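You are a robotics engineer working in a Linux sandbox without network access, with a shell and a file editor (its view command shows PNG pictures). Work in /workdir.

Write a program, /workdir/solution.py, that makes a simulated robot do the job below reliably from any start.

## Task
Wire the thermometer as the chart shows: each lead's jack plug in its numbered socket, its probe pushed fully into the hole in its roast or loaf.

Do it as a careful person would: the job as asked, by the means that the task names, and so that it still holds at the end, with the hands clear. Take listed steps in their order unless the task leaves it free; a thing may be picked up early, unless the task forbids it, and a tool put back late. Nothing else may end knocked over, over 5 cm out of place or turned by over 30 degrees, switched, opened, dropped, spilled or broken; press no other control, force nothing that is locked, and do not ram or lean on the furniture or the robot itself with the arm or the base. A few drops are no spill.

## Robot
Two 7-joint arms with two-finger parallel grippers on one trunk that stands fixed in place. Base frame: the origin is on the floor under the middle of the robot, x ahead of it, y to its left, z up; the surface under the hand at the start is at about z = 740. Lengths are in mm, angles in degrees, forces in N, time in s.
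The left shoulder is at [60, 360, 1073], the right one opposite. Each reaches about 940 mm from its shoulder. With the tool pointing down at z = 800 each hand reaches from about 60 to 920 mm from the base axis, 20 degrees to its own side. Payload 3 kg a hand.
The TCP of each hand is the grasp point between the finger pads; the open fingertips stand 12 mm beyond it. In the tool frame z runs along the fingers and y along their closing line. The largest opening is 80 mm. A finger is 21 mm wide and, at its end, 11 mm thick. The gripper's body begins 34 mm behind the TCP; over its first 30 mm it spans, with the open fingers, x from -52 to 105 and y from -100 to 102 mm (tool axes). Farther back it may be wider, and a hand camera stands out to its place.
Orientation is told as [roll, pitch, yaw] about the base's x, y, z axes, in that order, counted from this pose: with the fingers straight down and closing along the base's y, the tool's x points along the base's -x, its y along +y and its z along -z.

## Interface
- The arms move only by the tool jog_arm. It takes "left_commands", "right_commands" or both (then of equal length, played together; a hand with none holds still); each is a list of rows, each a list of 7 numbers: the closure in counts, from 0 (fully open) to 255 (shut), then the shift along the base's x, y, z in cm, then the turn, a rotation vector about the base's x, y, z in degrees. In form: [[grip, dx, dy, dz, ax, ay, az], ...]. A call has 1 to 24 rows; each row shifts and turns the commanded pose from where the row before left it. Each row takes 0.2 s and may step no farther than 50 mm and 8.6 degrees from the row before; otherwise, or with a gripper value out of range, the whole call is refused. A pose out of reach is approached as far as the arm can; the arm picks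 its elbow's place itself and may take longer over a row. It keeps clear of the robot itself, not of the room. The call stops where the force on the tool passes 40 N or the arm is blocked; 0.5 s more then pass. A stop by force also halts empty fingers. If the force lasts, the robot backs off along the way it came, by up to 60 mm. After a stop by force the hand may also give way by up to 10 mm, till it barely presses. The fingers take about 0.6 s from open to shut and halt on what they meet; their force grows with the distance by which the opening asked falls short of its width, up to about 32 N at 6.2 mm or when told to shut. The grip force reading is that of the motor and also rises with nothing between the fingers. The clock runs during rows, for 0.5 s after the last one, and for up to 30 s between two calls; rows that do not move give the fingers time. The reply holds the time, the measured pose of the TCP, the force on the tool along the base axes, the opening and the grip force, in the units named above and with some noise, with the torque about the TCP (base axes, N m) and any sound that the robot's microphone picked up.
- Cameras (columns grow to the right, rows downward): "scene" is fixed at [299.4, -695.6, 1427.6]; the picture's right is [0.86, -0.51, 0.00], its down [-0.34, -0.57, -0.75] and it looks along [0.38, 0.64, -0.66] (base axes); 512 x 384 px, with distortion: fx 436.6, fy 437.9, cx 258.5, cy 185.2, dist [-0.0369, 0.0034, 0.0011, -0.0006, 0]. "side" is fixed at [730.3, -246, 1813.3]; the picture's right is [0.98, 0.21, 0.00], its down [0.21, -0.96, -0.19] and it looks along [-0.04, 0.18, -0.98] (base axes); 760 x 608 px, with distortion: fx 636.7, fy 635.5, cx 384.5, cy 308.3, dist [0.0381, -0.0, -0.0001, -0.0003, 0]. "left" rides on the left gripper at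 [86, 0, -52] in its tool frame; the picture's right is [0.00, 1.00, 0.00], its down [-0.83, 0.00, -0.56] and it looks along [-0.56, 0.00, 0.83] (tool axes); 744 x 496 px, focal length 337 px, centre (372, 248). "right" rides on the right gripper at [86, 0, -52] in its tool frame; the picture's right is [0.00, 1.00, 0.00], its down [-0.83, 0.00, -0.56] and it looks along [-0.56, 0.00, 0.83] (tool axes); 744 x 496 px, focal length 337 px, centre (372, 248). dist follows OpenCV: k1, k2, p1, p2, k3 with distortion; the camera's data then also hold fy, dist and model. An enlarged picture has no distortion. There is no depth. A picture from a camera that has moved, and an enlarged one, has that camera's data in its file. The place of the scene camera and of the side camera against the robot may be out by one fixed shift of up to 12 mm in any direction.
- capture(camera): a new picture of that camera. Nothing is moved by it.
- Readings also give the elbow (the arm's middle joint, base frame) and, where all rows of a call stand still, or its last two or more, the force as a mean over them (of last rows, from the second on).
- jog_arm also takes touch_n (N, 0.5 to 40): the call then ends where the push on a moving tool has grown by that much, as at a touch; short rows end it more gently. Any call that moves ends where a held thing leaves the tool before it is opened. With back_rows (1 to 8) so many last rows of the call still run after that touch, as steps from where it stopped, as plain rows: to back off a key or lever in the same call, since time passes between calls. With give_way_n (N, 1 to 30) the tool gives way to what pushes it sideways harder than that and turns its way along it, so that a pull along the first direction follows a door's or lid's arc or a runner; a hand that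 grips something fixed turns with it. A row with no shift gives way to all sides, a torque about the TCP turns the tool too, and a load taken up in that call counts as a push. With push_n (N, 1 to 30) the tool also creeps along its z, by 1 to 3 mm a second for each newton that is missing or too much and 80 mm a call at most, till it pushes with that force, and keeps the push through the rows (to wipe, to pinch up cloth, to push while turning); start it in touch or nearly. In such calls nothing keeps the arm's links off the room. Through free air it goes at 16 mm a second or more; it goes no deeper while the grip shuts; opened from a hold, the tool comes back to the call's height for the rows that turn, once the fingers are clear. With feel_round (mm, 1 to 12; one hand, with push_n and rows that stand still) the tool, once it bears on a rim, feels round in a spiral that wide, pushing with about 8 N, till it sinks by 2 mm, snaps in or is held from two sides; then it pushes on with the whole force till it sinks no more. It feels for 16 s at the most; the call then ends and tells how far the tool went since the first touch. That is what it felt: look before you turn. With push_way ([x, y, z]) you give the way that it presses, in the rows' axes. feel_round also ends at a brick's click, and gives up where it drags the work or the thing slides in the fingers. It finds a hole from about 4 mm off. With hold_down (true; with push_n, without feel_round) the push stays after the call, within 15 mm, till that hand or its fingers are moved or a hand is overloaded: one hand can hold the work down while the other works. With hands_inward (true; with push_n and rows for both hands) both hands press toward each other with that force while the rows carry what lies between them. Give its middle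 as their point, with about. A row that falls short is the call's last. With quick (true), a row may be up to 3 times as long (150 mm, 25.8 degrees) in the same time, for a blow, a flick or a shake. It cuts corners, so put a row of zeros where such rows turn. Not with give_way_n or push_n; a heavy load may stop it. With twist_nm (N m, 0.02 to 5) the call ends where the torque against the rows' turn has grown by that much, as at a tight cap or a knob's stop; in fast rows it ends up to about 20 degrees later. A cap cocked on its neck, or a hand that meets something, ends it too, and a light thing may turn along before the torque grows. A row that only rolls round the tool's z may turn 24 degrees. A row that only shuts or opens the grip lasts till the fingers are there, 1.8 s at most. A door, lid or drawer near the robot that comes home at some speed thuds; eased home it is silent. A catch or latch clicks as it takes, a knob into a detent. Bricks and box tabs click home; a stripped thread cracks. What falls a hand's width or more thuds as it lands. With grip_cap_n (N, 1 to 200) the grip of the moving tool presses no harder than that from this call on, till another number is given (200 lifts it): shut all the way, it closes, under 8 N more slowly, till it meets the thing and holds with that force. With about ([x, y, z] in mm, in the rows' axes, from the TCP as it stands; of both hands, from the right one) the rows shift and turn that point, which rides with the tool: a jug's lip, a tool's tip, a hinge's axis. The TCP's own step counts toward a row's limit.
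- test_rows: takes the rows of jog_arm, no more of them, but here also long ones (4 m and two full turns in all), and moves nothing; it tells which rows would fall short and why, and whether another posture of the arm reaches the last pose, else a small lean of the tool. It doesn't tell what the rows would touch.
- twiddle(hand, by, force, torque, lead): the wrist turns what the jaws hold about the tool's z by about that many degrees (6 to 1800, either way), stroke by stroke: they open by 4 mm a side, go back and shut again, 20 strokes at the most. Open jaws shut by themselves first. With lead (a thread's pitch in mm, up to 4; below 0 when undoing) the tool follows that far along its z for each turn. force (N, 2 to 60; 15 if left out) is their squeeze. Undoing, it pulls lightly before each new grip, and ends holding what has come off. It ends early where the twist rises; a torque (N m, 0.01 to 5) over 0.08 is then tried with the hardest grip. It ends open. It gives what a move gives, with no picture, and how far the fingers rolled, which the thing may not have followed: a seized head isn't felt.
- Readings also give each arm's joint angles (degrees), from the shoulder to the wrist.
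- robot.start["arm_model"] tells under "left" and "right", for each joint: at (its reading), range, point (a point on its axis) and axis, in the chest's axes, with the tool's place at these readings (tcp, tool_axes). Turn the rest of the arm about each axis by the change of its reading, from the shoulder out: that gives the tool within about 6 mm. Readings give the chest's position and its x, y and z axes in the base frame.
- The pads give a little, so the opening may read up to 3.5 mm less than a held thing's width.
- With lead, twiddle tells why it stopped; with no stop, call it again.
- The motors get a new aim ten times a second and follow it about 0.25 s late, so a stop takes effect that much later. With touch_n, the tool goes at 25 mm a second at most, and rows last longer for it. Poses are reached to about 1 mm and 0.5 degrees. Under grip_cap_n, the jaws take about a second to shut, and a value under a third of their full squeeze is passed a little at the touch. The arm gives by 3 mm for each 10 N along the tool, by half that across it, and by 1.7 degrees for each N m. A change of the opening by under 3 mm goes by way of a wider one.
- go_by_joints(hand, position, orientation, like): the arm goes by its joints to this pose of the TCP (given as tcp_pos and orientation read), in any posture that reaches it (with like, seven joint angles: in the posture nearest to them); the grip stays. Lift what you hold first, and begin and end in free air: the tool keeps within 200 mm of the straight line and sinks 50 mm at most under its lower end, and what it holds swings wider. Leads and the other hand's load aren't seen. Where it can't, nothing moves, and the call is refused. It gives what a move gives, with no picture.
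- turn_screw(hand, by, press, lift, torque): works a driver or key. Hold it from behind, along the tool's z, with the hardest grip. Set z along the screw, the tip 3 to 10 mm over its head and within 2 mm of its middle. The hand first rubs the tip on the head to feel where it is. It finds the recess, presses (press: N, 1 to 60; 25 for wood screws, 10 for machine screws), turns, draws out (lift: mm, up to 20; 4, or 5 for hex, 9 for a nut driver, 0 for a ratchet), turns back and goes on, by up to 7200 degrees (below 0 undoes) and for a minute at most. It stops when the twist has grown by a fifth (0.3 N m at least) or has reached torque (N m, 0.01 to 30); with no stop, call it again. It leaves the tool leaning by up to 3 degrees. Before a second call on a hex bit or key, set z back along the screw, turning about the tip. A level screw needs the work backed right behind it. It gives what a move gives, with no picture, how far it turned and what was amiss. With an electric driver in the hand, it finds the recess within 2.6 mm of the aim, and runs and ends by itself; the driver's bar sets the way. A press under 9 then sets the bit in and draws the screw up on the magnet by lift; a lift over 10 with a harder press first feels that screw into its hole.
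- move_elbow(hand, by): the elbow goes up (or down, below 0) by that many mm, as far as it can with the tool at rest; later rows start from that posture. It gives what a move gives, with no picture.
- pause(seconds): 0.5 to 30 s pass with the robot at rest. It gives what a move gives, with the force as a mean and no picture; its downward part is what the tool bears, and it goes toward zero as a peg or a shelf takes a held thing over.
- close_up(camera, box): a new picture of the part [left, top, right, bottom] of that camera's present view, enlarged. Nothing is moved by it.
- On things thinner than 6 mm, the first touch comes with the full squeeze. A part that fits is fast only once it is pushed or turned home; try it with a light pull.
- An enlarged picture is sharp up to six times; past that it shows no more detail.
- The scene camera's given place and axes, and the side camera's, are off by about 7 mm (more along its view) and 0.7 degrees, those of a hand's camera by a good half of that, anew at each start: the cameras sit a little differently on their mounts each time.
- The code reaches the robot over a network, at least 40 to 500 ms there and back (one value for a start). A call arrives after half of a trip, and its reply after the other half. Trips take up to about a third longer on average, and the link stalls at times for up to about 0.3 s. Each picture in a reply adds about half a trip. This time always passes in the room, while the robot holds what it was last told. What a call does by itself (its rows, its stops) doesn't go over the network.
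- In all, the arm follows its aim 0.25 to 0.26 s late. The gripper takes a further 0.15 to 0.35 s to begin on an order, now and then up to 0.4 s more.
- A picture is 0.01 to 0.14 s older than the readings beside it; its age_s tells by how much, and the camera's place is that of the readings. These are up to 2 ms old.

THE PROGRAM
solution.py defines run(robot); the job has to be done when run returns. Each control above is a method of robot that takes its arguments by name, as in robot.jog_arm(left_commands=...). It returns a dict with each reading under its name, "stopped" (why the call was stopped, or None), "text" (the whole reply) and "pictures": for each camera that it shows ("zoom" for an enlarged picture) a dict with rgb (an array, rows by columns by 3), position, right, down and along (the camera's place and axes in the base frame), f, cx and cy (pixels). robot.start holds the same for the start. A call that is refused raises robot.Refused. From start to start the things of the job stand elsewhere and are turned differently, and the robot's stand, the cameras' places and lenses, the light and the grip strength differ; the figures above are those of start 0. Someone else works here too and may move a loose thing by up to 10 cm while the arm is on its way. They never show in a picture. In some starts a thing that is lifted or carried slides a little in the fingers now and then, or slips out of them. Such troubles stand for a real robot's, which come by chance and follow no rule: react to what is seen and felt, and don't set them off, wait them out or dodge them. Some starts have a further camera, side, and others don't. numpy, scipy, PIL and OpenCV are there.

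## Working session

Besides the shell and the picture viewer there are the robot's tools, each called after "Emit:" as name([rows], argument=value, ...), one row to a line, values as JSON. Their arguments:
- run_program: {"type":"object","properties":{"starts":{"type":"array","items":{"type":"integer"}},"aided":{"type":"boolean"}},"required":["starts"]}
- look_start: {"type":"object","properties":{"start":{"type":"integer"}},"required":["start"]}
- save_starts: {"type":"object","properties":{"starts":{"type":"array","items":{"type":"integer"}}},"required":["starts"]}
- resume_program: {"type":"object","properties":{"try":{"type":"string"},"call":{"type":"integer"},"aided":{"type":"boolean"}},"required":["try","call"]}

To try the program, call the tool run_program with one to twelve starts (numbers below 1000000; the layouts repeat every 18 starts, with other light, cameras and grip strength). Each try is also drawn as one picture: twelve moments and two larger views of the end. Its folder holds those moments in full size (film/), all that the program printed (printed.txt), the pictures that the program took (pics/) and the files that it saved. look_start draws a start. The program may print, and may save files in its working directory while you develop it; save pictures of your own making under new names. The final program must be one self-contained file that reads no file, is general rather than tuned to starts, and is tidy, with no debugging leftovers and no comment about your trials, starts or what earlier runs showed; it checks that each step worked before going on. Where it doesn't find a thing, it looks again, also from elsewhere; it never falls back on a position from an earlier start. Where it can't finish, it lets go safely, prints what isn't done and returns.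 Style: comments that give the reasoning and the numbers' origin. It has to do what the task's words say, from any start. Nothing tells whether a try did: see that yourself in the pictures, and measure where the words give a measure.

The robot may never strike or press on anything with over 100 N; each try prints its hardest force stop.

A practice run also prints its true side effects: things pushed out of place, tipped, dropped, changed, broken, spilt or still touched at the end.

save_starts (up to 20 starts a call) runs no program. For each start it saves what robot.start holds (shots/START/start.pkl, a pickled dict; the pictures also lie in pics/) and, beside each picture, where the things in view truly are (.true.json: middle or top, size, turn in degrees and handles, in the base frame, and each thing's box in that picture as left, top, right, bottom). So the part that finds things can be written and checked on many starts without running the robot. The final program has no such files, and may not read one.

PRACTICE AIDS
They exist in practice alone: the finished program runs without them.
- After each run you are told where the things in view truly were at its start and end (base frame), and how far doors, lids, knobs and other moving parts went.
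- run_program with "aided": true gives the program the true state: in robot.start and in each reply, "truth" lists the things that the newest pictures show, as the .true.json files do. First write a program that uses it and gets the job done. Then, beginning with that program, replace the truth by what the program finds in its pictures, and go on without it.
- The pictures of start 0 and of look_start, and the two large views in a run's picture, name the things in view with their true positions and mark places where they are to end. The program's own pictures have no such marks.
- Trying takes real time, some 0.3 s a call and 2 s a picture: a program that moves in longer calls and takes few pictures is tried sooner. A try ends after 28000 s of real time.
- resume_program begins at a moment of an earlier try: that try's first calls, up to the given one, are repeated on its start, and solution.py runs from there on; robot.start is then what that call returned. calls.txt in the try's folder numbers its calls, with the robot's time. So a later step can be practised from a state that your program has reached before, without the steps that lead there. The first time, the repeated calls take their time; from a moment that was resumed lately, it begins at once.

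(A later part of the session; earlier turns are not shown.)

View /workdir/view/a.png

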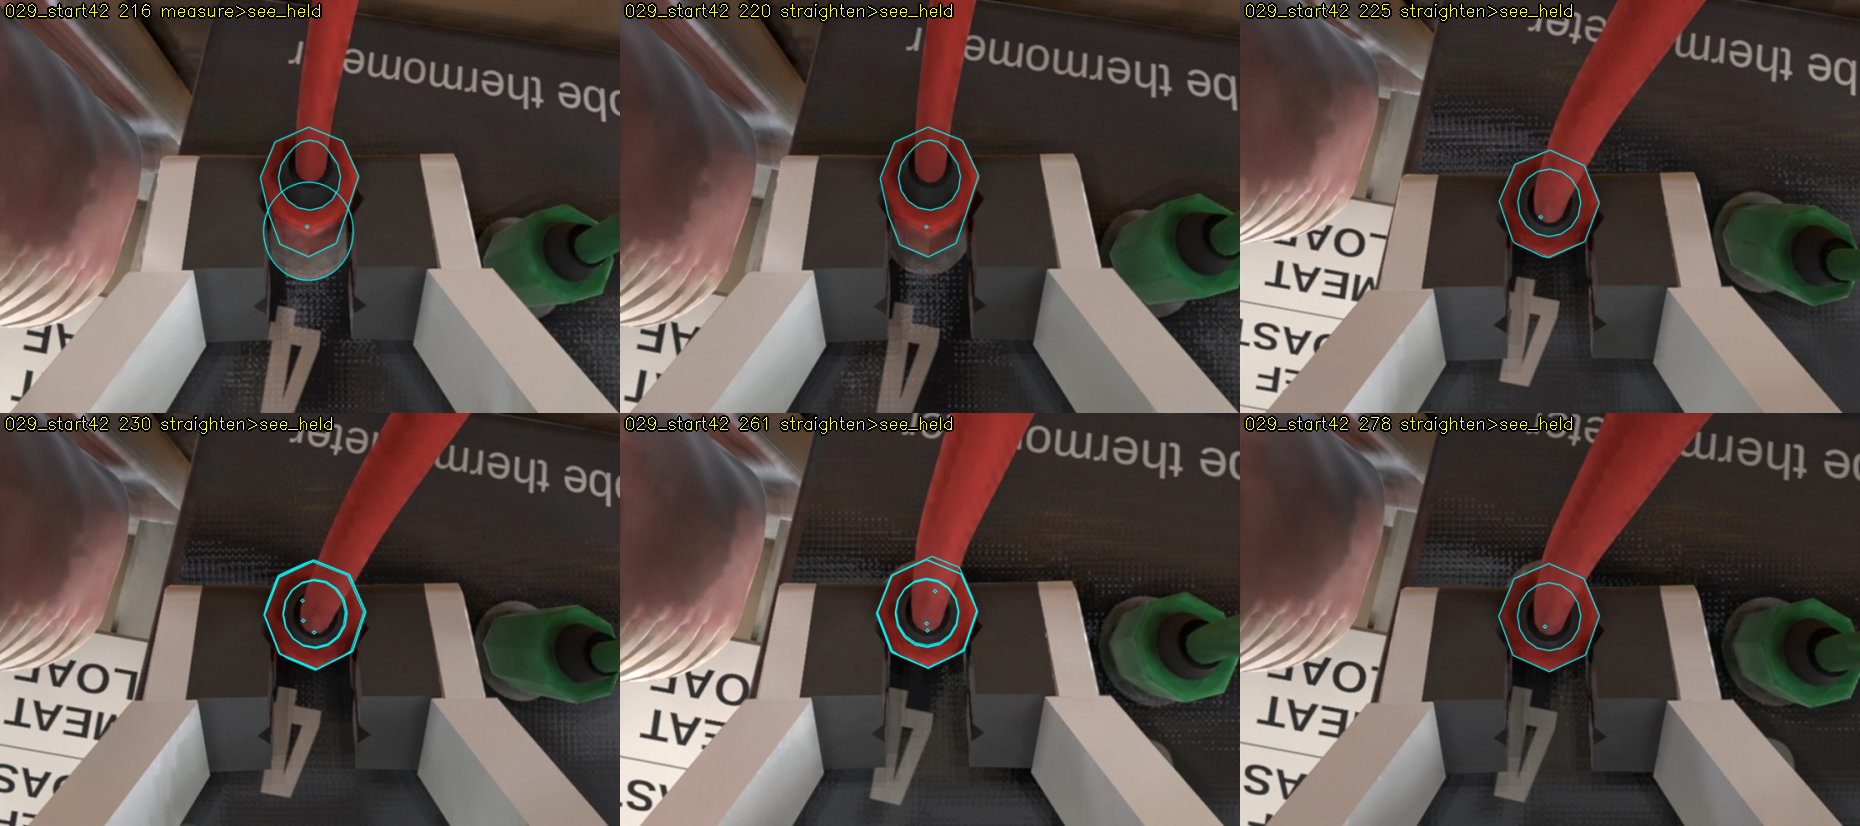

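```bash
cd /workdir && wc -l dev/src/* && cat dev/build.sh && cat dev/src/f_skills.py
```

```text
  157 dev/src/a_geom.py
   56 dev/src/b_calib.py
  221 dev/src/c_fix.py
  317 dev/src/d_ends.py
  113 dev/src/e_robot.py
  413 dev/src/f_skills.py
  114 dev/src/g_layout.py
  334 dev/src/h_job.py
 1725 total
#!/bin/sh
cd /workdir; cat dev/src/*.py > solution.py; [ "$1" = final ] || cat dev/dbg.py >> solution.py; python3 -m py_compile solution.py && wc -l solution.py


# -------------------------------------------------------------------------- taking an end

# How an end is held: from above and behind, the fingers leaning toward the point so that
# the camera sees along it.  `lean`: as far as the camera stays off the cable (plug), or
# less, so that the needle shows beyond the handle (probe).  `back`: the TCP's place behind
# the body's middle, which leaves the housing short of the face that the end goes into.
# `held`: the opening read with it in the grip (the pads give by about 1.5 mm).
GRIPS = {PLUG: dict(lean=25, back=10, held=(9.3, 12.2)), PROBE: dict(lean=16, back=12, held=(11.3, 14.2))}
FINGERTIPS_DOWN = TABLE + 15    # the TCP's height when the leaning fingertips meet the table
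UPRIGHT_DOWN = TABLE + 12.5     # and when they point straight down
CARRY = TABLE + 75              # above the seated ends (55), low enough to drag the lead little
ABOVE_ALL = TABLE + 160         # the fingertips clear the thermometer (128)
RAKE_TOOL = tool_pose(0, 23)    # leaning so, the housing stands only 31 mm ahead of the TCP


def open_for(radius):
    """3 mm of play on each side: more would only gather the cables that lie beside it."""
    return 2 * radius + 6.5


def grasp_pose(end):
    """The TCP and the tool's axes for a lying end, fingertips on the table."""
    grip = GRIPS[end.shape]
    tcp = end.at - frame(end.yaw)[:, 0] * grip["back"]
    return np.r_[tcp[:2], FINGERTIPS_DOWN], tool_pose(end.yaw, grip["lean"])


def from_above(tcp, tool):
    """The poses by which the hand comes down to one on the table."""
    return [(np.r_[tcp[:2], ABOVE_ALL], tool), (tcp, tool)]


def come_down(hand, tcp, tool, height):
    """To `height` over a pose on the table; guarded, since things may have been moved."""
    hand.go(*from_above(tcp, tool)[0])
    # A mere jolt can stop it once.
    if all(hand.go(tcp + UP * height, tool, step=5, settle=2, touch_n=6)["stopped"] for _ in range(2)):
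        raise Awkward("the hand met something on its way down")


def touch_down(hand, depth):
    """Down till the hand bears on something, at most `depth`; the height reached."""
    hand.shift(-UP * depth, step=1, touch_n=3)
    return hand.tcp[2]


def cable_beside(view, colour, radius, at, yaw):
    """Whether another lead lies so near a body that fingers closing at `at` would gather it."""
    across = radius + np.arange(6)
    ground = np.r_[at[:2], TABLE + 2] + grid(np.arange(-10, 11, 2), np.r_[across, -across], [0]) @ frame(yaw).T
    return sum(sample(tint(view.rgb, other), view.project(ground)).sum() for other in COLOURS if other != colour) > 10


def close_at(hand, floor, leeway, over_cable):
    """Down till the fingertips touch, which on the bare table is at the height `floor` (to
    1.5 mm), and shut them: if need be so far above it that they pass over a cable (3.8 mm)."""
    above = touch_down(hand, hand.tcp[2] - floor + 5) - floor
    if above > leeway:
        raise Awkward("a finger landed on something")
    if over_cable:
        hand.shift(UP * (4.5 if above < 2 else 1), settle=1)
    hand.open_to(0)


def grasp(hand, end):
    """Close the fingers on a lying end; its likely pose in the tool frame."""
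    hand.grip = hand.counts(open_for(end.shape.radius))
    come_down(hand, *grasp_pose(end), 45)

    # Close in on it by its own picture: it may have been moved, and the arm is only good to 2 mm.
    hover = 14
    for reach, spread in [(14, (5, 6, 1.5, 6, 4))] + [(4, (2, 3, 1.5, 3, 3))] * 4:
        view = hand.look_at(end.at, 330)
        end, quality = fit_end(view, end, spread, reach, finger_mask(view, hand.opening))
        if quality < 0.4:
            raise NotThere("it is not where it was seen")
        tcp, tool = grasp_pose(end)
        off, twist = tcp + UP * hover - view.tcp, turn_between(view.tool, tool)
        ahead, left, up = off @ frame(end.yaw)
        if abs(ahead) < 2 and abs(left) < 1.2 and abs(up) < 5 and abs(twist[2]) < 3:
            break
        if hand.shift(off, twist, step=5, settle=2, touch_n=6)["stopped"]:
            raise Awkward("the hand met something above it")

    # A fingertip may come to rest on a cable and still grip well.
    close_at(hand, FINGERTIPS_DOWN, 6.5, cable_beside(view, end.colour, end.shape.radius, tcp, end.yaw))
    held = end.into(hand.tcp, hand.tool)
    low, high = GRIPS[end.shape]["held"]
    if not low < hand.opening < high:
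        raise Awkward(f"the fingers closed to {hand.opening:.1f} mm")
    # Closing has centred it between the pads and turned it along them.
    return held.posed(held.at * [1, 0, 1], along_pads(unit(held.way * [1, 0, 1])))


def along_pads(way):
    """Axes in the tool frame with x along `way` and y along the closing line."""
    up = unit(np.cross(way, [0, 1, 0]))
    return np.column_stack([way, np.cross(up, way), up])


def see_held(hand, held):
    """The held end's pose in the tool frame, measured anew, and the picture."""
    if hand.opening < GRIPS[held.shape]["held"][0] - 2:
        raise Trouble("it is no longer in the fingers")
    view = hand.look_at(held.out_of(hand.tcp, hand.tool).place(np.array([8.0, 0, 0])), 300)
    hidden = finger_mask(view, hand.opening)
    best, quality = None, 0
    # It may have slid along the pads or tipped between them since it was last seen.
    for slide, tip in ((0, 0), (0, 9), (0, -9), (6, 0), (-6, 0), (0, 20), (0, -20), (6, 12), (6, -12)):
        guess = held.posed(held.at + held.way * slide, turn([0, tip, 0]) @ held.axes).out_of(view.tcp, view.tool)
        fitted, score = fit_end(view, guess, (4, 1.5, 3, 2, 8), 4, hidden)
        if score > quality:
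            best, quality = fitted, score
        if quality > 0.7:
            break
    if quality < 0.45:
        raise Trouble("it can't be made out in the fingers")
    return best.into(view.tcp, view.tool), view


def carry(hand, position, tool):
    """A move with a lead in the hand.  It stops before a caught lead can drag anything far."""
    if hand.go(position, tool, step=20, touch_n=8)["stopped"]:
        raise Trouble("it caught on something while it was carried")


def set_down(hand, height):
    """Lower what is held till the TCP is at `height` or it bears on something."""
    hand.go(np.r_[hand.tcp[:2], height], step=4, touch_n=4)


def put_back(hand, trail):
    """Undo a failed attempt: back through the poses of `trail`, and down onto the table."""
    try:
        for position, tool in trail[:0:-1]:
            carry(hand, position, tool)
    except Trouble as trouble:
        print("  laid down short of its place:", trouble)
    set_down(hand, trail[0][0][2] + 2)


# ------------------------------------------------------------------ making room for a grip

def rake(hand, start, distance):
    """Draw what lies under the shut fingertips toward the robot."""
    hand.grip = hand.counts(1.5)
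    come_down(hand, start, RAKE_TOOL, 16)
    if touch_down(hand, 21) > FINGERTIPS_DOWN + 14:
        raise Awkward("the fingers landed on something")
    hand.shift([-distance, 0, 0], step=4, push_n=2, push_way=[0, 0, -1])
    hand.shift([4, 0, 30], step=15)


def lay_aside(hand, colour, radius, path):
    """Pinch a lead's body or cable at the first pose of `path` and lay it down under the last."""
    (tcp, tool), spot = path[0], np.r_[path[0][0][:2], TABLE + radius]
    hand.grip = hand.counts(open_for(radius))
    come_down(hand, tcp, tool, 18)
    for _ in range(3):              # centre the fingers on the band of its colour
        view = hand.look_at(spot, 330)
        sideways = np.arange(-9, 9.1, 0.5)
        band = spot + grid(np.arange(-5, 6), np.linspace(-radius, radius, 5), [0]) @ tool.T
        share = sample(tint(view.rgb, colour), view.project(band + np.outer(sideways, tool[:, 1])[:, None])).mean(1)
        if share.max() < 0.45:
            raise NotThere("it is not where it was seen")
        spot = spot + tool[:, 1] * sideways[share > 0.9 * share.max()].mean()
        off = (spot - view.tcp) @ tool[:, 1]
        if abs(off) < 1.2:
            break
        hand.shift(off * tool[:, 1], step=5, settle=2)
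    close_at(hand, UPRIGHT_DOWN, 1.3 * radius,
             radius > CABLE_RADIUS and cable_beside(view, colour, radius, spot, heading(tool[:, 0])))
    if hand.opening < 0.35 * radius:
        raise Awkward("the fingers closed on nothing")
    try:
        for position, tool in path[1:]:
            carry(hand, position, tool)
    finally:
        set_down(hand, UPRIGHT_DOWN + 3)
        hand.open_to(open_for(radius) + 2)


# -------------------------------------------------------------------------- putting it in

def holding_pose(held, target, gap, roll, nose_up=0):
    """The TCP and tool axes that put the held end in line, its point `gap` short of the mouth."""
    tool = frame(target.yaw, nose_up, roll) @ along_pads(held.way).T
    return target.at - target.axes[:, 0] * gap - tool @ held.tip, tool


def room_at_face(held, target, inside, roll, nose_up=0):
    """What is left between the hand and the face when the point is `inside` the mouth."""
    face = Block("face", target, (0, 50), 60, THERMOMETER_TOP if held.shape is PLUG else FOOD_TOP)
    return clearance(*holding_pose(held, target, -inside, roll, nose_up), 2 * held.shape.radius, [face])


def entry_tilt(held, target, roll):
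    """The drag of its cable may tip an end in the fingers.  It is then offered nose up by as
    much as lets the point well in before the hand's housing meets the face."""
    inside = 0.4 * held.shape.point
    tilt = next((a for a in range(13) if room_at_face(held, target, inside, roll, a) > 1), None)
    if tilt is None:
        raise Trouble("it has slid or tipped too far in the fingers")
    return tilt


def pad_centre(held):
    """The point of the held end's axis that lies midway between the pads' edges."""
    return held.at - held.way * held.at[0] / held.way[0]


def tipped(held, angle):
    """The held end after the hand has leant back by `angle` about the pads."""
    centre, rotation = pad_centre(held), turn([0, angle, 0])
    return held.posed(centre + rotation @ (held.at - centre), rotation @ held.axes)


class Insertion:
    """Brings a held end into its socket or hole, watching both in one picture: whatever is
    wrong with the camera's pose then shifts them alike."""

    def __init__(self, hand, held, target, roll, marks):
        self.hand, self.held, self.target, self.roll, self.marks = hand, held, target, roll, marks
        self.way = target.axes[:, 0]
        self.rest = hand.force()
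        hand.heard = ""

    def depth(self):
        return self.hand.tcp @ self.way

    def end(self):
        return self.held.out_of(self.hand.tcp, self.hand.tool)

    def measure(self, reach):
        """The mouth as seen from the point (ahead, left, up) and the turn still to make,
        or None if the mouth does not show."""
        self.held, view = see_held(self.hand, self.held)
        end = self.held.out_of(view.tcp, view.tool)
        hidden = finger_mask(view, self.hand.opening)
        fill_hull(hidden, view.project(end.place(end.shape.corners)))
        if end.shape is PLUG:
            hidden |= sum(tint(view.rgb, colour) for colour in COLOURS) > 0.8     # cables, seated plugs
        else:
            needle = grid((0, end.shape.body / 2 + end.shape.point), (-1.8, 1.8), (-1.5, 1.5))
            fill_hull(hidden, view.project(end.place(needle)))
        seen, quality, marks = fit_marks(view, self.target, self.marks, (0.5, 5, 5, 0.1), reach, hidden)
        # A short arc of a small hole is too easily found in the edges of fingers and handle.
        if quality < 0.5 or marks < (12 if end.shape is PLUG else 26):
            return None
        self.target = seen
        tool = holding_pose(self.held, seen, 0, self.roll, entry_tilt(self.held, seen, self.roll))[1]
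        return (seen.at - end.tip) @ seen.axes, turn_between(view.tool, tool)

    def sight(self, reach):
        """Measure; if the end itself covers the mouth, look over it from lower down."""
        for _ in range(3):
            seen = self.measure(reach)
            if seen is not None:
                return seen
            self.hand.shift(-3 * (self.way + UP), step=2, settle=2, touch_n=4)
            reach = 14
        raise Trouble("its place is not where it was seen")

    def line_up(self, stages, reach=4):
        """For each stage (gap, below, within) set the point `gap` before the mouth and `below`
        it, to `within` across the way.  Returns the gap reached."""
        mouth, twist = self.sight(reach)
        for gap, below, within in stages:
            for _ in range(8):
                off, twisted = mouth - [gap, 0, below], np.linalg.norm(twist) > 1.5
                if np.hypot(*off[1:]) < within and abs(off[0]) < 2 and not twisted:
                    break
                off[0] *= abs(off[0]) > 1
                lever = self.hand.tool @ self.held.tip
                self.hand.shift(self.target.axes @ off + lever - turn(twist * twisted) @ lever, twist * twisted,
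                                step=2, settle=2, touch_n=4)
                mouth, twist = self.sight(4)
                within *= 1.15      # the joints' play may keep it hunting
            else:
                raise Trouble("it could not be lined up")
        return mouth[0]

    def feel(self, distance):
        """Creep ahead; whether something was touched.  The stop comes 0.25 s late and the arm
        gives 1 mm for 2.3 N: at 3.5 mm a second the push stays under the 4.5 N that would
        slide a roast in its tin."""
        return bool(self.hand.shift(self.way * distance, step=0.7, touch_n=2.5)["stopped"])

    def enter(self, goal):
        """Feel on toward the depth `goal`.  A rub in the mouth stops the hand like the face
        does, but lets it get on afterwards.  Returns the depth reached."""
        before = -np.inf
        while before + 1.5 < self.depth() < goal - 1.5:
            before = self.depth()
            self.feel(goal - before)
        return self.depth()

    def touching_face(self):
        """The point is on the face: take its depth over into the target, and return the hand's."""
        self.target = Target(self.target.at + self.way * ((self.end().tip - self.target.at) @ self.way), self.target.yaw)
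        return self.depth()

    def give_way(self, load):
        """Yield to the sideways part of a load, which would add friction, tip the end in the
        fingers or slide the work.  Returns whether there was any to speak of."""
        side = load - self.way * (load @ self.way)
        if np.linalg.norm(side) > 1.3:
            self.hand.shift(np.clip(side / 3, -1, 1), settle=1)
        return np.linalg.norm(side) > 1.3

    def straighten(self, anyway=False):
        """With the point held by the mouth, ease the grip and move the hand so that the end
        lies level and the hand leans back far enough to push it home before its housing
        meets the face.  Repeated until a picture shows that this is so."""
        hand = self.hand
        for room in (5, 2, 2):
            self.held = see_held(hand, self.held)[0]
            angle = next((a for a in range(0, 35, 2) if room_at_face(
                tipped(self.held, a), self.target, self.held.shape.point, self.roll) > room), None)
            if angle is None:
                raise Trouble("it is held too near its point")
            if angle == 0 and abs(self.end().nose_up) < 2.5 and not anyway:
                return
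            for _ in range(3):
                if not self.give_way(hand.force() - self.rest):
                    break
            goal, anyway = tipped(self.held, angle), False
            tool = holding_pose(goal, self.target, 0, self.roll)[1]
            back = max(0, (self.end().tip - self.target.at) @ self.way) / 2     # the middle of what is inside stays
            position = hand.tcp + hand.tool @ (self.held.tip - back * self.held.way) - tool @ (goal.tip - back * goal.way)
            try:
                hand.play([np.zeros(6)] * 4, grip_cap_n=2)
                hand.go(position, tool, step=3, settle=2)
            finally:
                hand.play([np.zeros(6)] * 4, grip_cap_n=200)
            self.held = goal

    def push(self, goal, stride):
        """Push on in strides, to the depth `goal` at most; whether the snap was heard."""
        hand, shoves = self.hand, 0
        while self.depth() < goal and shoves < 4:
            reply = hand.play([np.r_[self.way * stride / 4, 0, 0, 0]] * 4 + [np.zeros(6)] * 4)
            load = np.array(hand.read("mean force", "wrist_force")) - self.rest
            if "snap" not in hand.heard:
                self.give_way(load)
            if "snap" in hand.heard or load @ self.way < -14 or reply["stopped"]:
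                break
            shoves += load @ self.way < -7.5        # from there on a tin or the thermometer slides
        return "snap" in hand.heard

    def push_home(self, goal, stride):
        self.straighten()
        if not self.push(goal, stride):
            # It may be canted in its mouth; in an eased grip it settles in line.
            self.hand.shift(-3 * self.way, step=1, settle=1)
            self.straighten(anyway=True)
            if not self.push(self.depth() + 4 * stride + 6, stride):
                raise Trouble("it did not snap home")

    def plug_in(self):
        hand = self.hand
        # The pin hides behind the body and depth shows poorly from behind, so the face is
        # felt first, on the ring under the mouth.
        if not self.feel(self.line_up([(14, 4.5, 3), (7, 4.5, 1.5)], reach=12) + 9):
            raise Trouble("the thermometer's face was not met")
        face = self.touching_face()
        hand.shift(-3 * self.way, settle=1)
        self.line_up([(3, 0, 0.9)])
        # The joints' play shifts the pin by a mm or so at each reversal, as much as the mouth
        # forgives.  After a miss it stays on the ring and is slid over into the mouth, farther
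        # each time to take up that play.
        for extra in (0, 0.3, 0.6, 0.6, 0.9, 0.9):
            if self.enter(face + 8) > face + 3:
                return self.push_home(face + PLUG.point + 9, 2)
            across = self.target.axes[:, 1:] @ self.sight(4)[0][1:]
            hand.shift(across + extra * unit(across), step=0.4, settle=3, push_n=2, push_way=self.way.tolist())
        raise Trouble("the pin did not find the socket")

    def stir(self, radius):
        """Circle once with the point under a light push, so that it slips off the mouth's rim."""
        path = np.pad(circle(0, radius, False)[np.r_[0:60:6, 0], 0], ((1, 1), (0, 0))) @ self.target.axes.T
        self.hand.play([np.r_[step, 0, 0, 0] for step in np.diff(path, axis=0)], push_n=3, push_way=self.way.tolist())

    def probe_in(self):
        stages, reach = [(18, 3, 2), (7, 0, 0.8)], 12
        for _ in range(3):
            face = self.line_up(stages, reach) + self.depth()
            # The needle hides the hole by the time it touches, so the last mm or two are felt.
            for radius in (0, 1.2, 2, 3):
                if radius:
                    self.stir(radius)
                if self.enter(face + 18) > face + 10:
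                    # The food may slide up to 20 mm, till it meets the back of its tin.
                    return self.push_home(face + PROBE.point + 26, 5)
            self.touching_face()
            self.hand.shift(-10 * self.way, step=4, settle=1)
            stages, reach = stages[-1:], 5
        raise Trouble("the needle did not find the hole")

    def run(self):
        """Seat the end, or else draw it out again.  Returns the mouth, where it then is."""
        start = self.depth()
        try:
            if self.held.shape is PLUG:
                self.plug_in()
            else:
                self.probe_in()
        except Trouble:
            self.hand.shift(-self.way * max(0, self.depth() - start), step=5, touch_n=12)
            raise
        return Target(self.end().tip - self.way * self.held.shape.point, self.target.yaw)
```

```bash
cd /workdir && cat dev/src/h_job.py
```

```text
# ------------------------------------------------------------------------------- the job

ENDS = list(itertools.product(COLOURS, (PLUG, PROBE)))
# Where the hand cameras look down from (x, and y from the thermometer's middle): the first
# shows the whole of the table's front, the others look round what may hide an end.
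VANTAGES = ((570, 280), (560, 160), (540, 400))


class Wiring:
    """Looks at the table, takes the easiest next step, and looks again."""

    def __init__(self, robot):
        latest = dict(robot.start)
        self.hands = {name: Hand(robot, name, latest) for name in HANDS}
        self.middle = 0.0                   # y of the thermometer
        self.chart = self.sockets = None
        self.holes, self.faces = {}, {}     # by food: its hole, and the colour round that
        self.tins = {}                      # by hand: the two foods on its side, and their tin
        self.snapped, self.seated = set(), set()    # heard going home; also seen to be there still
        self.effort = dict.fromkeys(ENDS, 0)        # what has been spent on each end so far
        self.relaid, self.raked = dict.fromkeys(ENDS, 0), dict.fromkeys(ENDS, 0)    # how often
        self.awkward = set()                # ends that have to be laid anew before the next grip
        self.doubted, self.missed = [], []

    # ---- looking

    def park(self, hand, vantage=VANTAGES[0]):
        """Let go, then up and aside, where the camera sees its half of the table from above."""
        if hand.tcp[2] < ABOVE_ALL - 10:
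            if hand.opening < 16:
                hand.open_to(hand.opening + 9)
            hand.shift([-10, 0, ABOVE_ALL - hand.tcp[2]], step=25)
        hand.grip = 0
        hand.aim_camera([vantage[0], self.middle + vantage[1] * SIDE[hand.name], TABLE + 330], -12)

    def make_way(self, hand, poses):
        """The idle hand keeps 230 mm aside of the other's path: each is 204 mm wide."""
        idle = next(other for other in self.hands.values() if other is not hand)
        aside = 230 + max((position[1] - self.middle) * SIDE[idle.name] for position, _ in poses)
        if aside > VANTAGES[0][1] + 30:
            self.park(idle, (VANTAGES[0][0] - 60, aside + 100))

    def calibrate_cameras(self):
        for hand in self.hands.values():
            for vantage in VANTAGES:
                self.park(hand, vantage)
                hand.mount, quality = calibrate(hand.picture([130, 200, 614, 496]), hand.opening)
                if quality > 0.6:
                    break
            else:
                raise Trouble(f"the {hand.name} camera does not show its fingers")

    def search(self, hand, eyes, lean, find, what):
        """Look from one place after another till `find` makes something of the picture."""
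        for eye in eyes:
            hand.aim_camera(eye, lean)
            found = find()
            if found is not None:
                return found
        raise Trouble(f"{what} was not found")

    def free_sockets(self):
        taken = [k for k, (colour, _) in enumerate(self.chart or []) if (colour, PLUG) in self.seated]
        return np.delete(SOCKET_OFFSETS, taken)

    def locate_sockets(self, hand):
        for shifts in ((0, 120, -120, 240, -240), (0, 20, -20)):    # find it, then face it squarely
            self.sockets = self.search(hand, [(540, self.middle + y, TABLE + 190) for y in shifts], 15,
                                       lambda: find_thermometer(hand.look(), self.free_sockets()), "the thermometer")
            squarely = abs(self.sockets.at[1] - self.middle) < 60
            self.middle = self.sockets.at[1]
            if squarely:
                break

    def search_tin(self, hand, pick):
        """A tin stands on each side of the thermometer; `pick` chooses among the holes seen there."""
        side = SIDE[hand.name]
        eyes = [(x, self.middle + side * y, TABLE + z)
                for x, y, z in ((540, 265, 190), (560, 230, 160), (560, 330, 170), (600, 280, 220), (480, 280, 190))]
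        return self.search(hand, eyes, 15, lambda: pick([hole for hole in find_holes(hand.look())
                                                         if (hole[0][1] - self.middle) * side > 90]),
                           f"the food on the {hand.name}")

    def note_tin(self, hand, foods, pair):
        for food, (hole, face) in zip(foods, pair):
            self.holes[food], self.faces[food] = hole, face
        self.tins[hand.name] = foods, Target((pair[0][0].at + pair[1][0].at) / 2, pair[0][0].yaw)

    def look_round(self):
        self.calibrate_cameras()
        hand = self.hands["left"]
        self.locate_sockets(hand)
        eyes = [(x, self.middle + y, TABLE + z) for x, y, z in ((600, 0, 440), (640, 70, 400), (620, -70, 470))]
        boxes = itertools.cycle(([120, 0, 624, 336], None))
        self.chart = self.search(hand, [eye for eye in eyes for _ in range(2)], 32,
                                 lambda: read_chart(hand.look(next(boxes))), "the chart")
        pairs = [self.search_tin(hand, pair_holes) for hand in self.hands.values()]
        foods, _ = name_foods([face for pair in pairs for _, face in pair], FOOD_FACES)
        for k, hand in enumerate(self.hands.values()):
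            self.note_tin(hand, foods[2 * k:2 * k + 2], pairs[k])

    def look_again(self, colour, shape):
        """Find an end's socket or hole anew: it may have been shoved or moved."""
        for hand in self.hands.values():
            self.park(hand)
        if shape is PLUG:
            return self.locate_sockets(self.hands_for(0)[0])
        food = dict(self.chart)[colour]
        name, foods = next((name, foods) for name, (foods, _) in self.tins.items() if food in foods)
        if not any((other, PROBE) in self.seated for other, its in self.chart if its in foods):
            return self.note_tin(self.hands[name], foods, self.search_tin(self.hands[name], pair_holes))

        def alone(holes):       # the other hole is filled; the faces' hues differ by 0.2 or more
            alike = [at for at, face in holes if np.hypot(*np.subtract(ratios(face), ratios(self.faces[food]))) < 0.12]
            return min(alike, key=lambda at: np.linalg.norm(at - self.holes[food].at), default=None)

        self.holes[food].at = self.search_tin(self.hands[name], alone)

    def socket_offset(self, colour):
        return SOCKET_OFFSETS[[other for other, _ in self.chart].index(colour)]

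    def target(self, colour, shape):
        if shape is PROBE:
            return self.holes[dict(self.chart)[colour]]
        return Target(self.sockets.at + self.sockets.axes[:, 1] * self.socket_offset(colour), self.sockets.yaw)

    def at_home(self, colour, shape):
        mouth = self.target(colour, shape)
        return End(colour, shape, mouth.at - mouth.axes[:, 0] * shape.body / 2, mouth.axes)

    def fixtures(self):
        """What stands up from the table.  The sizes were measured in the pictures."""
        return ([Block("thermometer", self.sockets, (0, 100), 85, THERMOMETER_TOP)]
                + [Block(food, hole, (0, 175), 55, FOOD_TOP) for food, hole in self.holes.items()]
                + [Block("tin", tin, (-17, 190), 145, TABLE + 18) for _, tin in self.tins.values()])

    def blocks(self):
        """The fixtures and the seated ends, with the stiff start of their cables."""
        return self.fixtures() + [Block("end", self.target(colour, shape), (-shape.body - 16, 0), shape.radius,
                                        self.target(colour, shape).at[2] + shape.radius) for colour, shape in self.seated]

    def survey(self):
        """The layout, from the first vantage that shows every end, or else the most."""
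        seen, self.seated = [], set()
        for vantage in VANTAGES:
            for hand in self.hands.values():
                self.park(hand, vantage)
            survey = Survey([hand.look() for hand in self.hands.values()], self.fixtures(),
                            [self.at_home(*key) for key in self.snapped])
            self.seated |= {end.key for end in survey.seated}
            seen.append((survey, [end for colour in COLOURS for end in survey.find(
                colour, [shape for shape in (PLUG, PROBE) if (colour, shape) not in self.seated], self.doubted)]))
            survey, loose = max(((survey, [end for end in ends if end.key not in self.seated]) for survey, ends in seen),
                                key=lambda sight: len(sight[1]))
            if len(self.seated) + len(loose) == len(ENDS):
                break
        for hand in self.hands.values() if len(seen) > 1 else ():
            self.park(hand)
        return Layout(survey, loose, self.blocks(), self.missed)

    # ---- choosing

    def hands_for(self, y):
        return [self.hands[name] for name in (HANDS if y > self.middle else HANDS[::-1])]

    def moving(self, layout, end, ground=None):
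        """(cost, step) for laying an end elsewhere, off the `ground` that another needs; or None."""
        other = end.colour, PROBE if end.shape is PLUG else PLUG
        anchor = next((e for e in layout.loose if e.key == other), self.at_home(*other))
        keep_off = [(1, lane(self.target(*key))) for key in ENDS
                    if key != end.key and (key in self.seated or end.shape is PROBE)]
        keep_off += [] if ground is None else [(8, ground)]
        places = layout.free_places(end, self.target(*end.key), anchor, keep_off)
        moves = list(itertools.islice(layout.moves(end, places), 8))
        return (3 + moves[0][0] + 2 * self.relaid[end.key], lambda: self.move(end, moves)) if moves else None

    def next_for(self, layout, end):
        """(cost, step) of what is best done next for one end."""
        raking, landing = layout.raking(end), layout.landing(end)
        cables = layout.survey.foreign(end.colour, landing).mean()
        direct, ground = (6 * cables, lambda: self.seat(end)), lane(self.target(*end.key))
        awkward = end.key in self.awkward or abs(end.yaw) > 125     # beyond that the wrists can't turn
        if raking:
            start, distance, ground = raking
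            direct = 2.5 + self.raked[end.key], lambda: self.rake(end, start, distance)
            awkward |= self.raked[end.key] > 2 or distance < 10
        elif layout.near(end, landing):
            ground, awkward = landing, True
        elif layout.cover(end):
            awkward = True
        # These had better be laid elsewhere first, if that can be done.
        options = [self.moving(layout, other, ground) for other in layout.near(end, ground, 4)]
        options += [self.moving(layout, end)] if awkward else []
        options.append((direct[0] + 6 * bool(options) + 6 * awkward, direct[1]))
        return min(filter(None, options), key=lambda option: option[0])

    def choose(self, layout):
        """The end to work for and the step to take, or None."""
        options, best = [], (np.inf, None)
        for end in layout.loose:
            # Near the table's edge, a push of its own or another cable could send it over.
            at_risk = end.at[0] < layout.survey.edge + 27
            if end.shape is PLUG or (end.colour, PLUG) in self.seated:      # the task names the plug first
                # A seated probe's loop falls over the other ends, the more the farther out it is.
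                rank = (end.shape is PROBE) * (25 + abs(self.target(*end.key).at[1] - self.middle) / 100)
                options.append((rank + 1.5 * self.effort[end.key] - 3 * at_risk, end))
            if at_risk and end.shape is PROBE and any(other.shape is PLUG for other in layout.loose):
                cost, step = self.moving(layout, end) or (np.inf, None)
                best = min(best, (cost - 5, (end, step)), key=lambda option: option[0])
        for rank, end in sorted(options, key=lambda option: option[0]):
            if rank < best[0]:
                cost, step = self.next_for(layout, end)
                best = min(best, (rank + cost, (end, step)), key=lambda option: option[0])
        return best[1]

    def rolls(self, held, target):
        """Rolls about the end's axis, best first: the hand's wide body has to pass the
        neighbours that stand farther forward than the target."""
        own = "thermometer" if held.shape is PLUG else dict(self.chart)[held.colour]
        blocks = [block for block in self.blocks() if block.name != own]

        def room(roll):
            poses = [holding_pose(held, target, gap, roll) for gap in (10, -held.shape.point - 3)]
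            return min(clearance(tcp, tool, 20, blocks) for tcp, tool in poses)

        rooms = {roll: room(roll) for roll in sorted(range(-30, 31, 10), key=abs)}
        return sorted((roll for roll in rooms if rooms[roll] > min(1, max(rooms.values()) - 1)),
                      key=lambda roll: -min(rooms[roll], 7))

    def carry_path(self, start, held, target, roll):
        """Poses from above the place of picking to before the target.  The hand turns only
        where its body (radius 112) is clear of all that stands."""
        free = min([self.sockets.at[0] - 8] + [hole.at[0] - 10 for hole in self.holes.values()]) - 120
        tcp, tool = holding_pose(held, target, 30, roll)
        before = tcp - target.axes[:, 0] * max(0, tcp[0] - free)
        return [(np.r_[min(start[0][0], free), start[0][1], CARRY], start[1]),
                (np.r_[before[:2], CARRY], tool), (tcp - UP * 4, tool)]

    # ---- doing

    def rake(self, end, start, distance):
        self.raked[end.key] += 1
        self.missed.append(start)
        hand = self.hands_for(start[1])[0]
        self.make_way(hand, [(start, RAKE_TOOL)])
        rake(hand, start, distance)
        self.awkward.discard(end.key)

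    def move(self, end, moves):
        self.relaid[end.key] += 1
        for _, radius, path in moves:
            for hand in self.hands_for(end.at[1]):
                if hand.reaches(from_above(*path[0]) + path[1:]):
                    self.missed.append(path[0][0])
                    self.make_way(hand, path)
                    lay_aside(hand, end.colour, radius, path)
                    return self.awkward.discard(end.key)
        raise Trouble(f"no hand can lay the {end} aside")

    def seat(self, end):
        target, (tcp, tool) = self.target(*end.key), grasp_pose(end)
        held = end.posed(end.at, frame(end.yaw)).into(tcp, tool)
        try:
            for hand, roll in itertools.product(self.hands_for(end.at[1]), self.rolls(held, target)):
                home = holding_pose(held, target, -end.shape.point - 8, roll)
                path = from_above(tcp, tool) + self.carry_path((tcp, tool), held, target, roll) + [home]
                if hand.reaches(path):
                    break
            else:
                raise Awkward("no hand reaches both it and its place")
            self.make_way(hand, path)
            held = grasp(hand, end)
        except Awkward:
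            self.awkward.add(end.key)
            raise
        except NotThere:
            self.doubted.append(end)
            raise

        trail = [(hand.tcp, hand.tool), (np.r_[hand.tcp[:2], CARRY], hand.tool)]
        try:
            carry(hand, *trail[1])
            held = see_held(hand, held)[0]
            entry_tilt(held, target, roll)
            for pose in self.carry_path(trail[1], held, target, roll):
                carry(hand, *pose)
                trail.append(pose)
            marks = rings(self.free_sockets() - self.socket_offset(end.colour)) if end.shape is PLUG else HOLE
            mouth = Insertion(hand, held, target, roll, marks).run()
        except Trouble as trouble:
            if hand.opening > GRIPS[end.shape]["held"][0] - 2:
                put_back(hand, trail)
            if len(trail) > 3:
                print(f"{end}: {trouble}")
                return self.look_again(*end.key)
            raise
        hand.open_to(open_for(end.shape.radius) + 2)
        hand.shift(UP * 40 - mouth.axes[:, 0] * 20, step=15)
        self.snapped.add(end.key)
        self.seated.add(end.key)
        shove = (mouth.at - target.at) * [1, 1, 0]
        if end.shape is PROBE:
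            target.at = target.at + shove
        elif np.linalg.norm(shove) > 5 and len(self.free_sockets()):
            self.look_again(*end.key)

    def work(self):
        self.look_round()
        for _ in range(45):             # eight insertions, and room for clearing and for mishaps
            choice = self.choose(self.survey())
            if choice is None:
                return
            end, step = choice
            try:
                step()
            except Trouble as trouble:
                print(f"{end}: {trouble}")
                self.effort[end.key] += 1
            else:
                self.effort[end.key] += 0.3


def run(robot):
    job = Wiring(robot)
    try:
        job.work()
    except Trouble as trouble:
        print("Stopped:", trouble)
    for hand in job.hands.values():
        job.park(hand)
    missing = [f"{colour} {shape.name}" for colour, shape in ENDS if (colour, shape) not in job.seated]
    print("Not done: " + ", ".join(missing) if missing else "All four leads are wired.")
```

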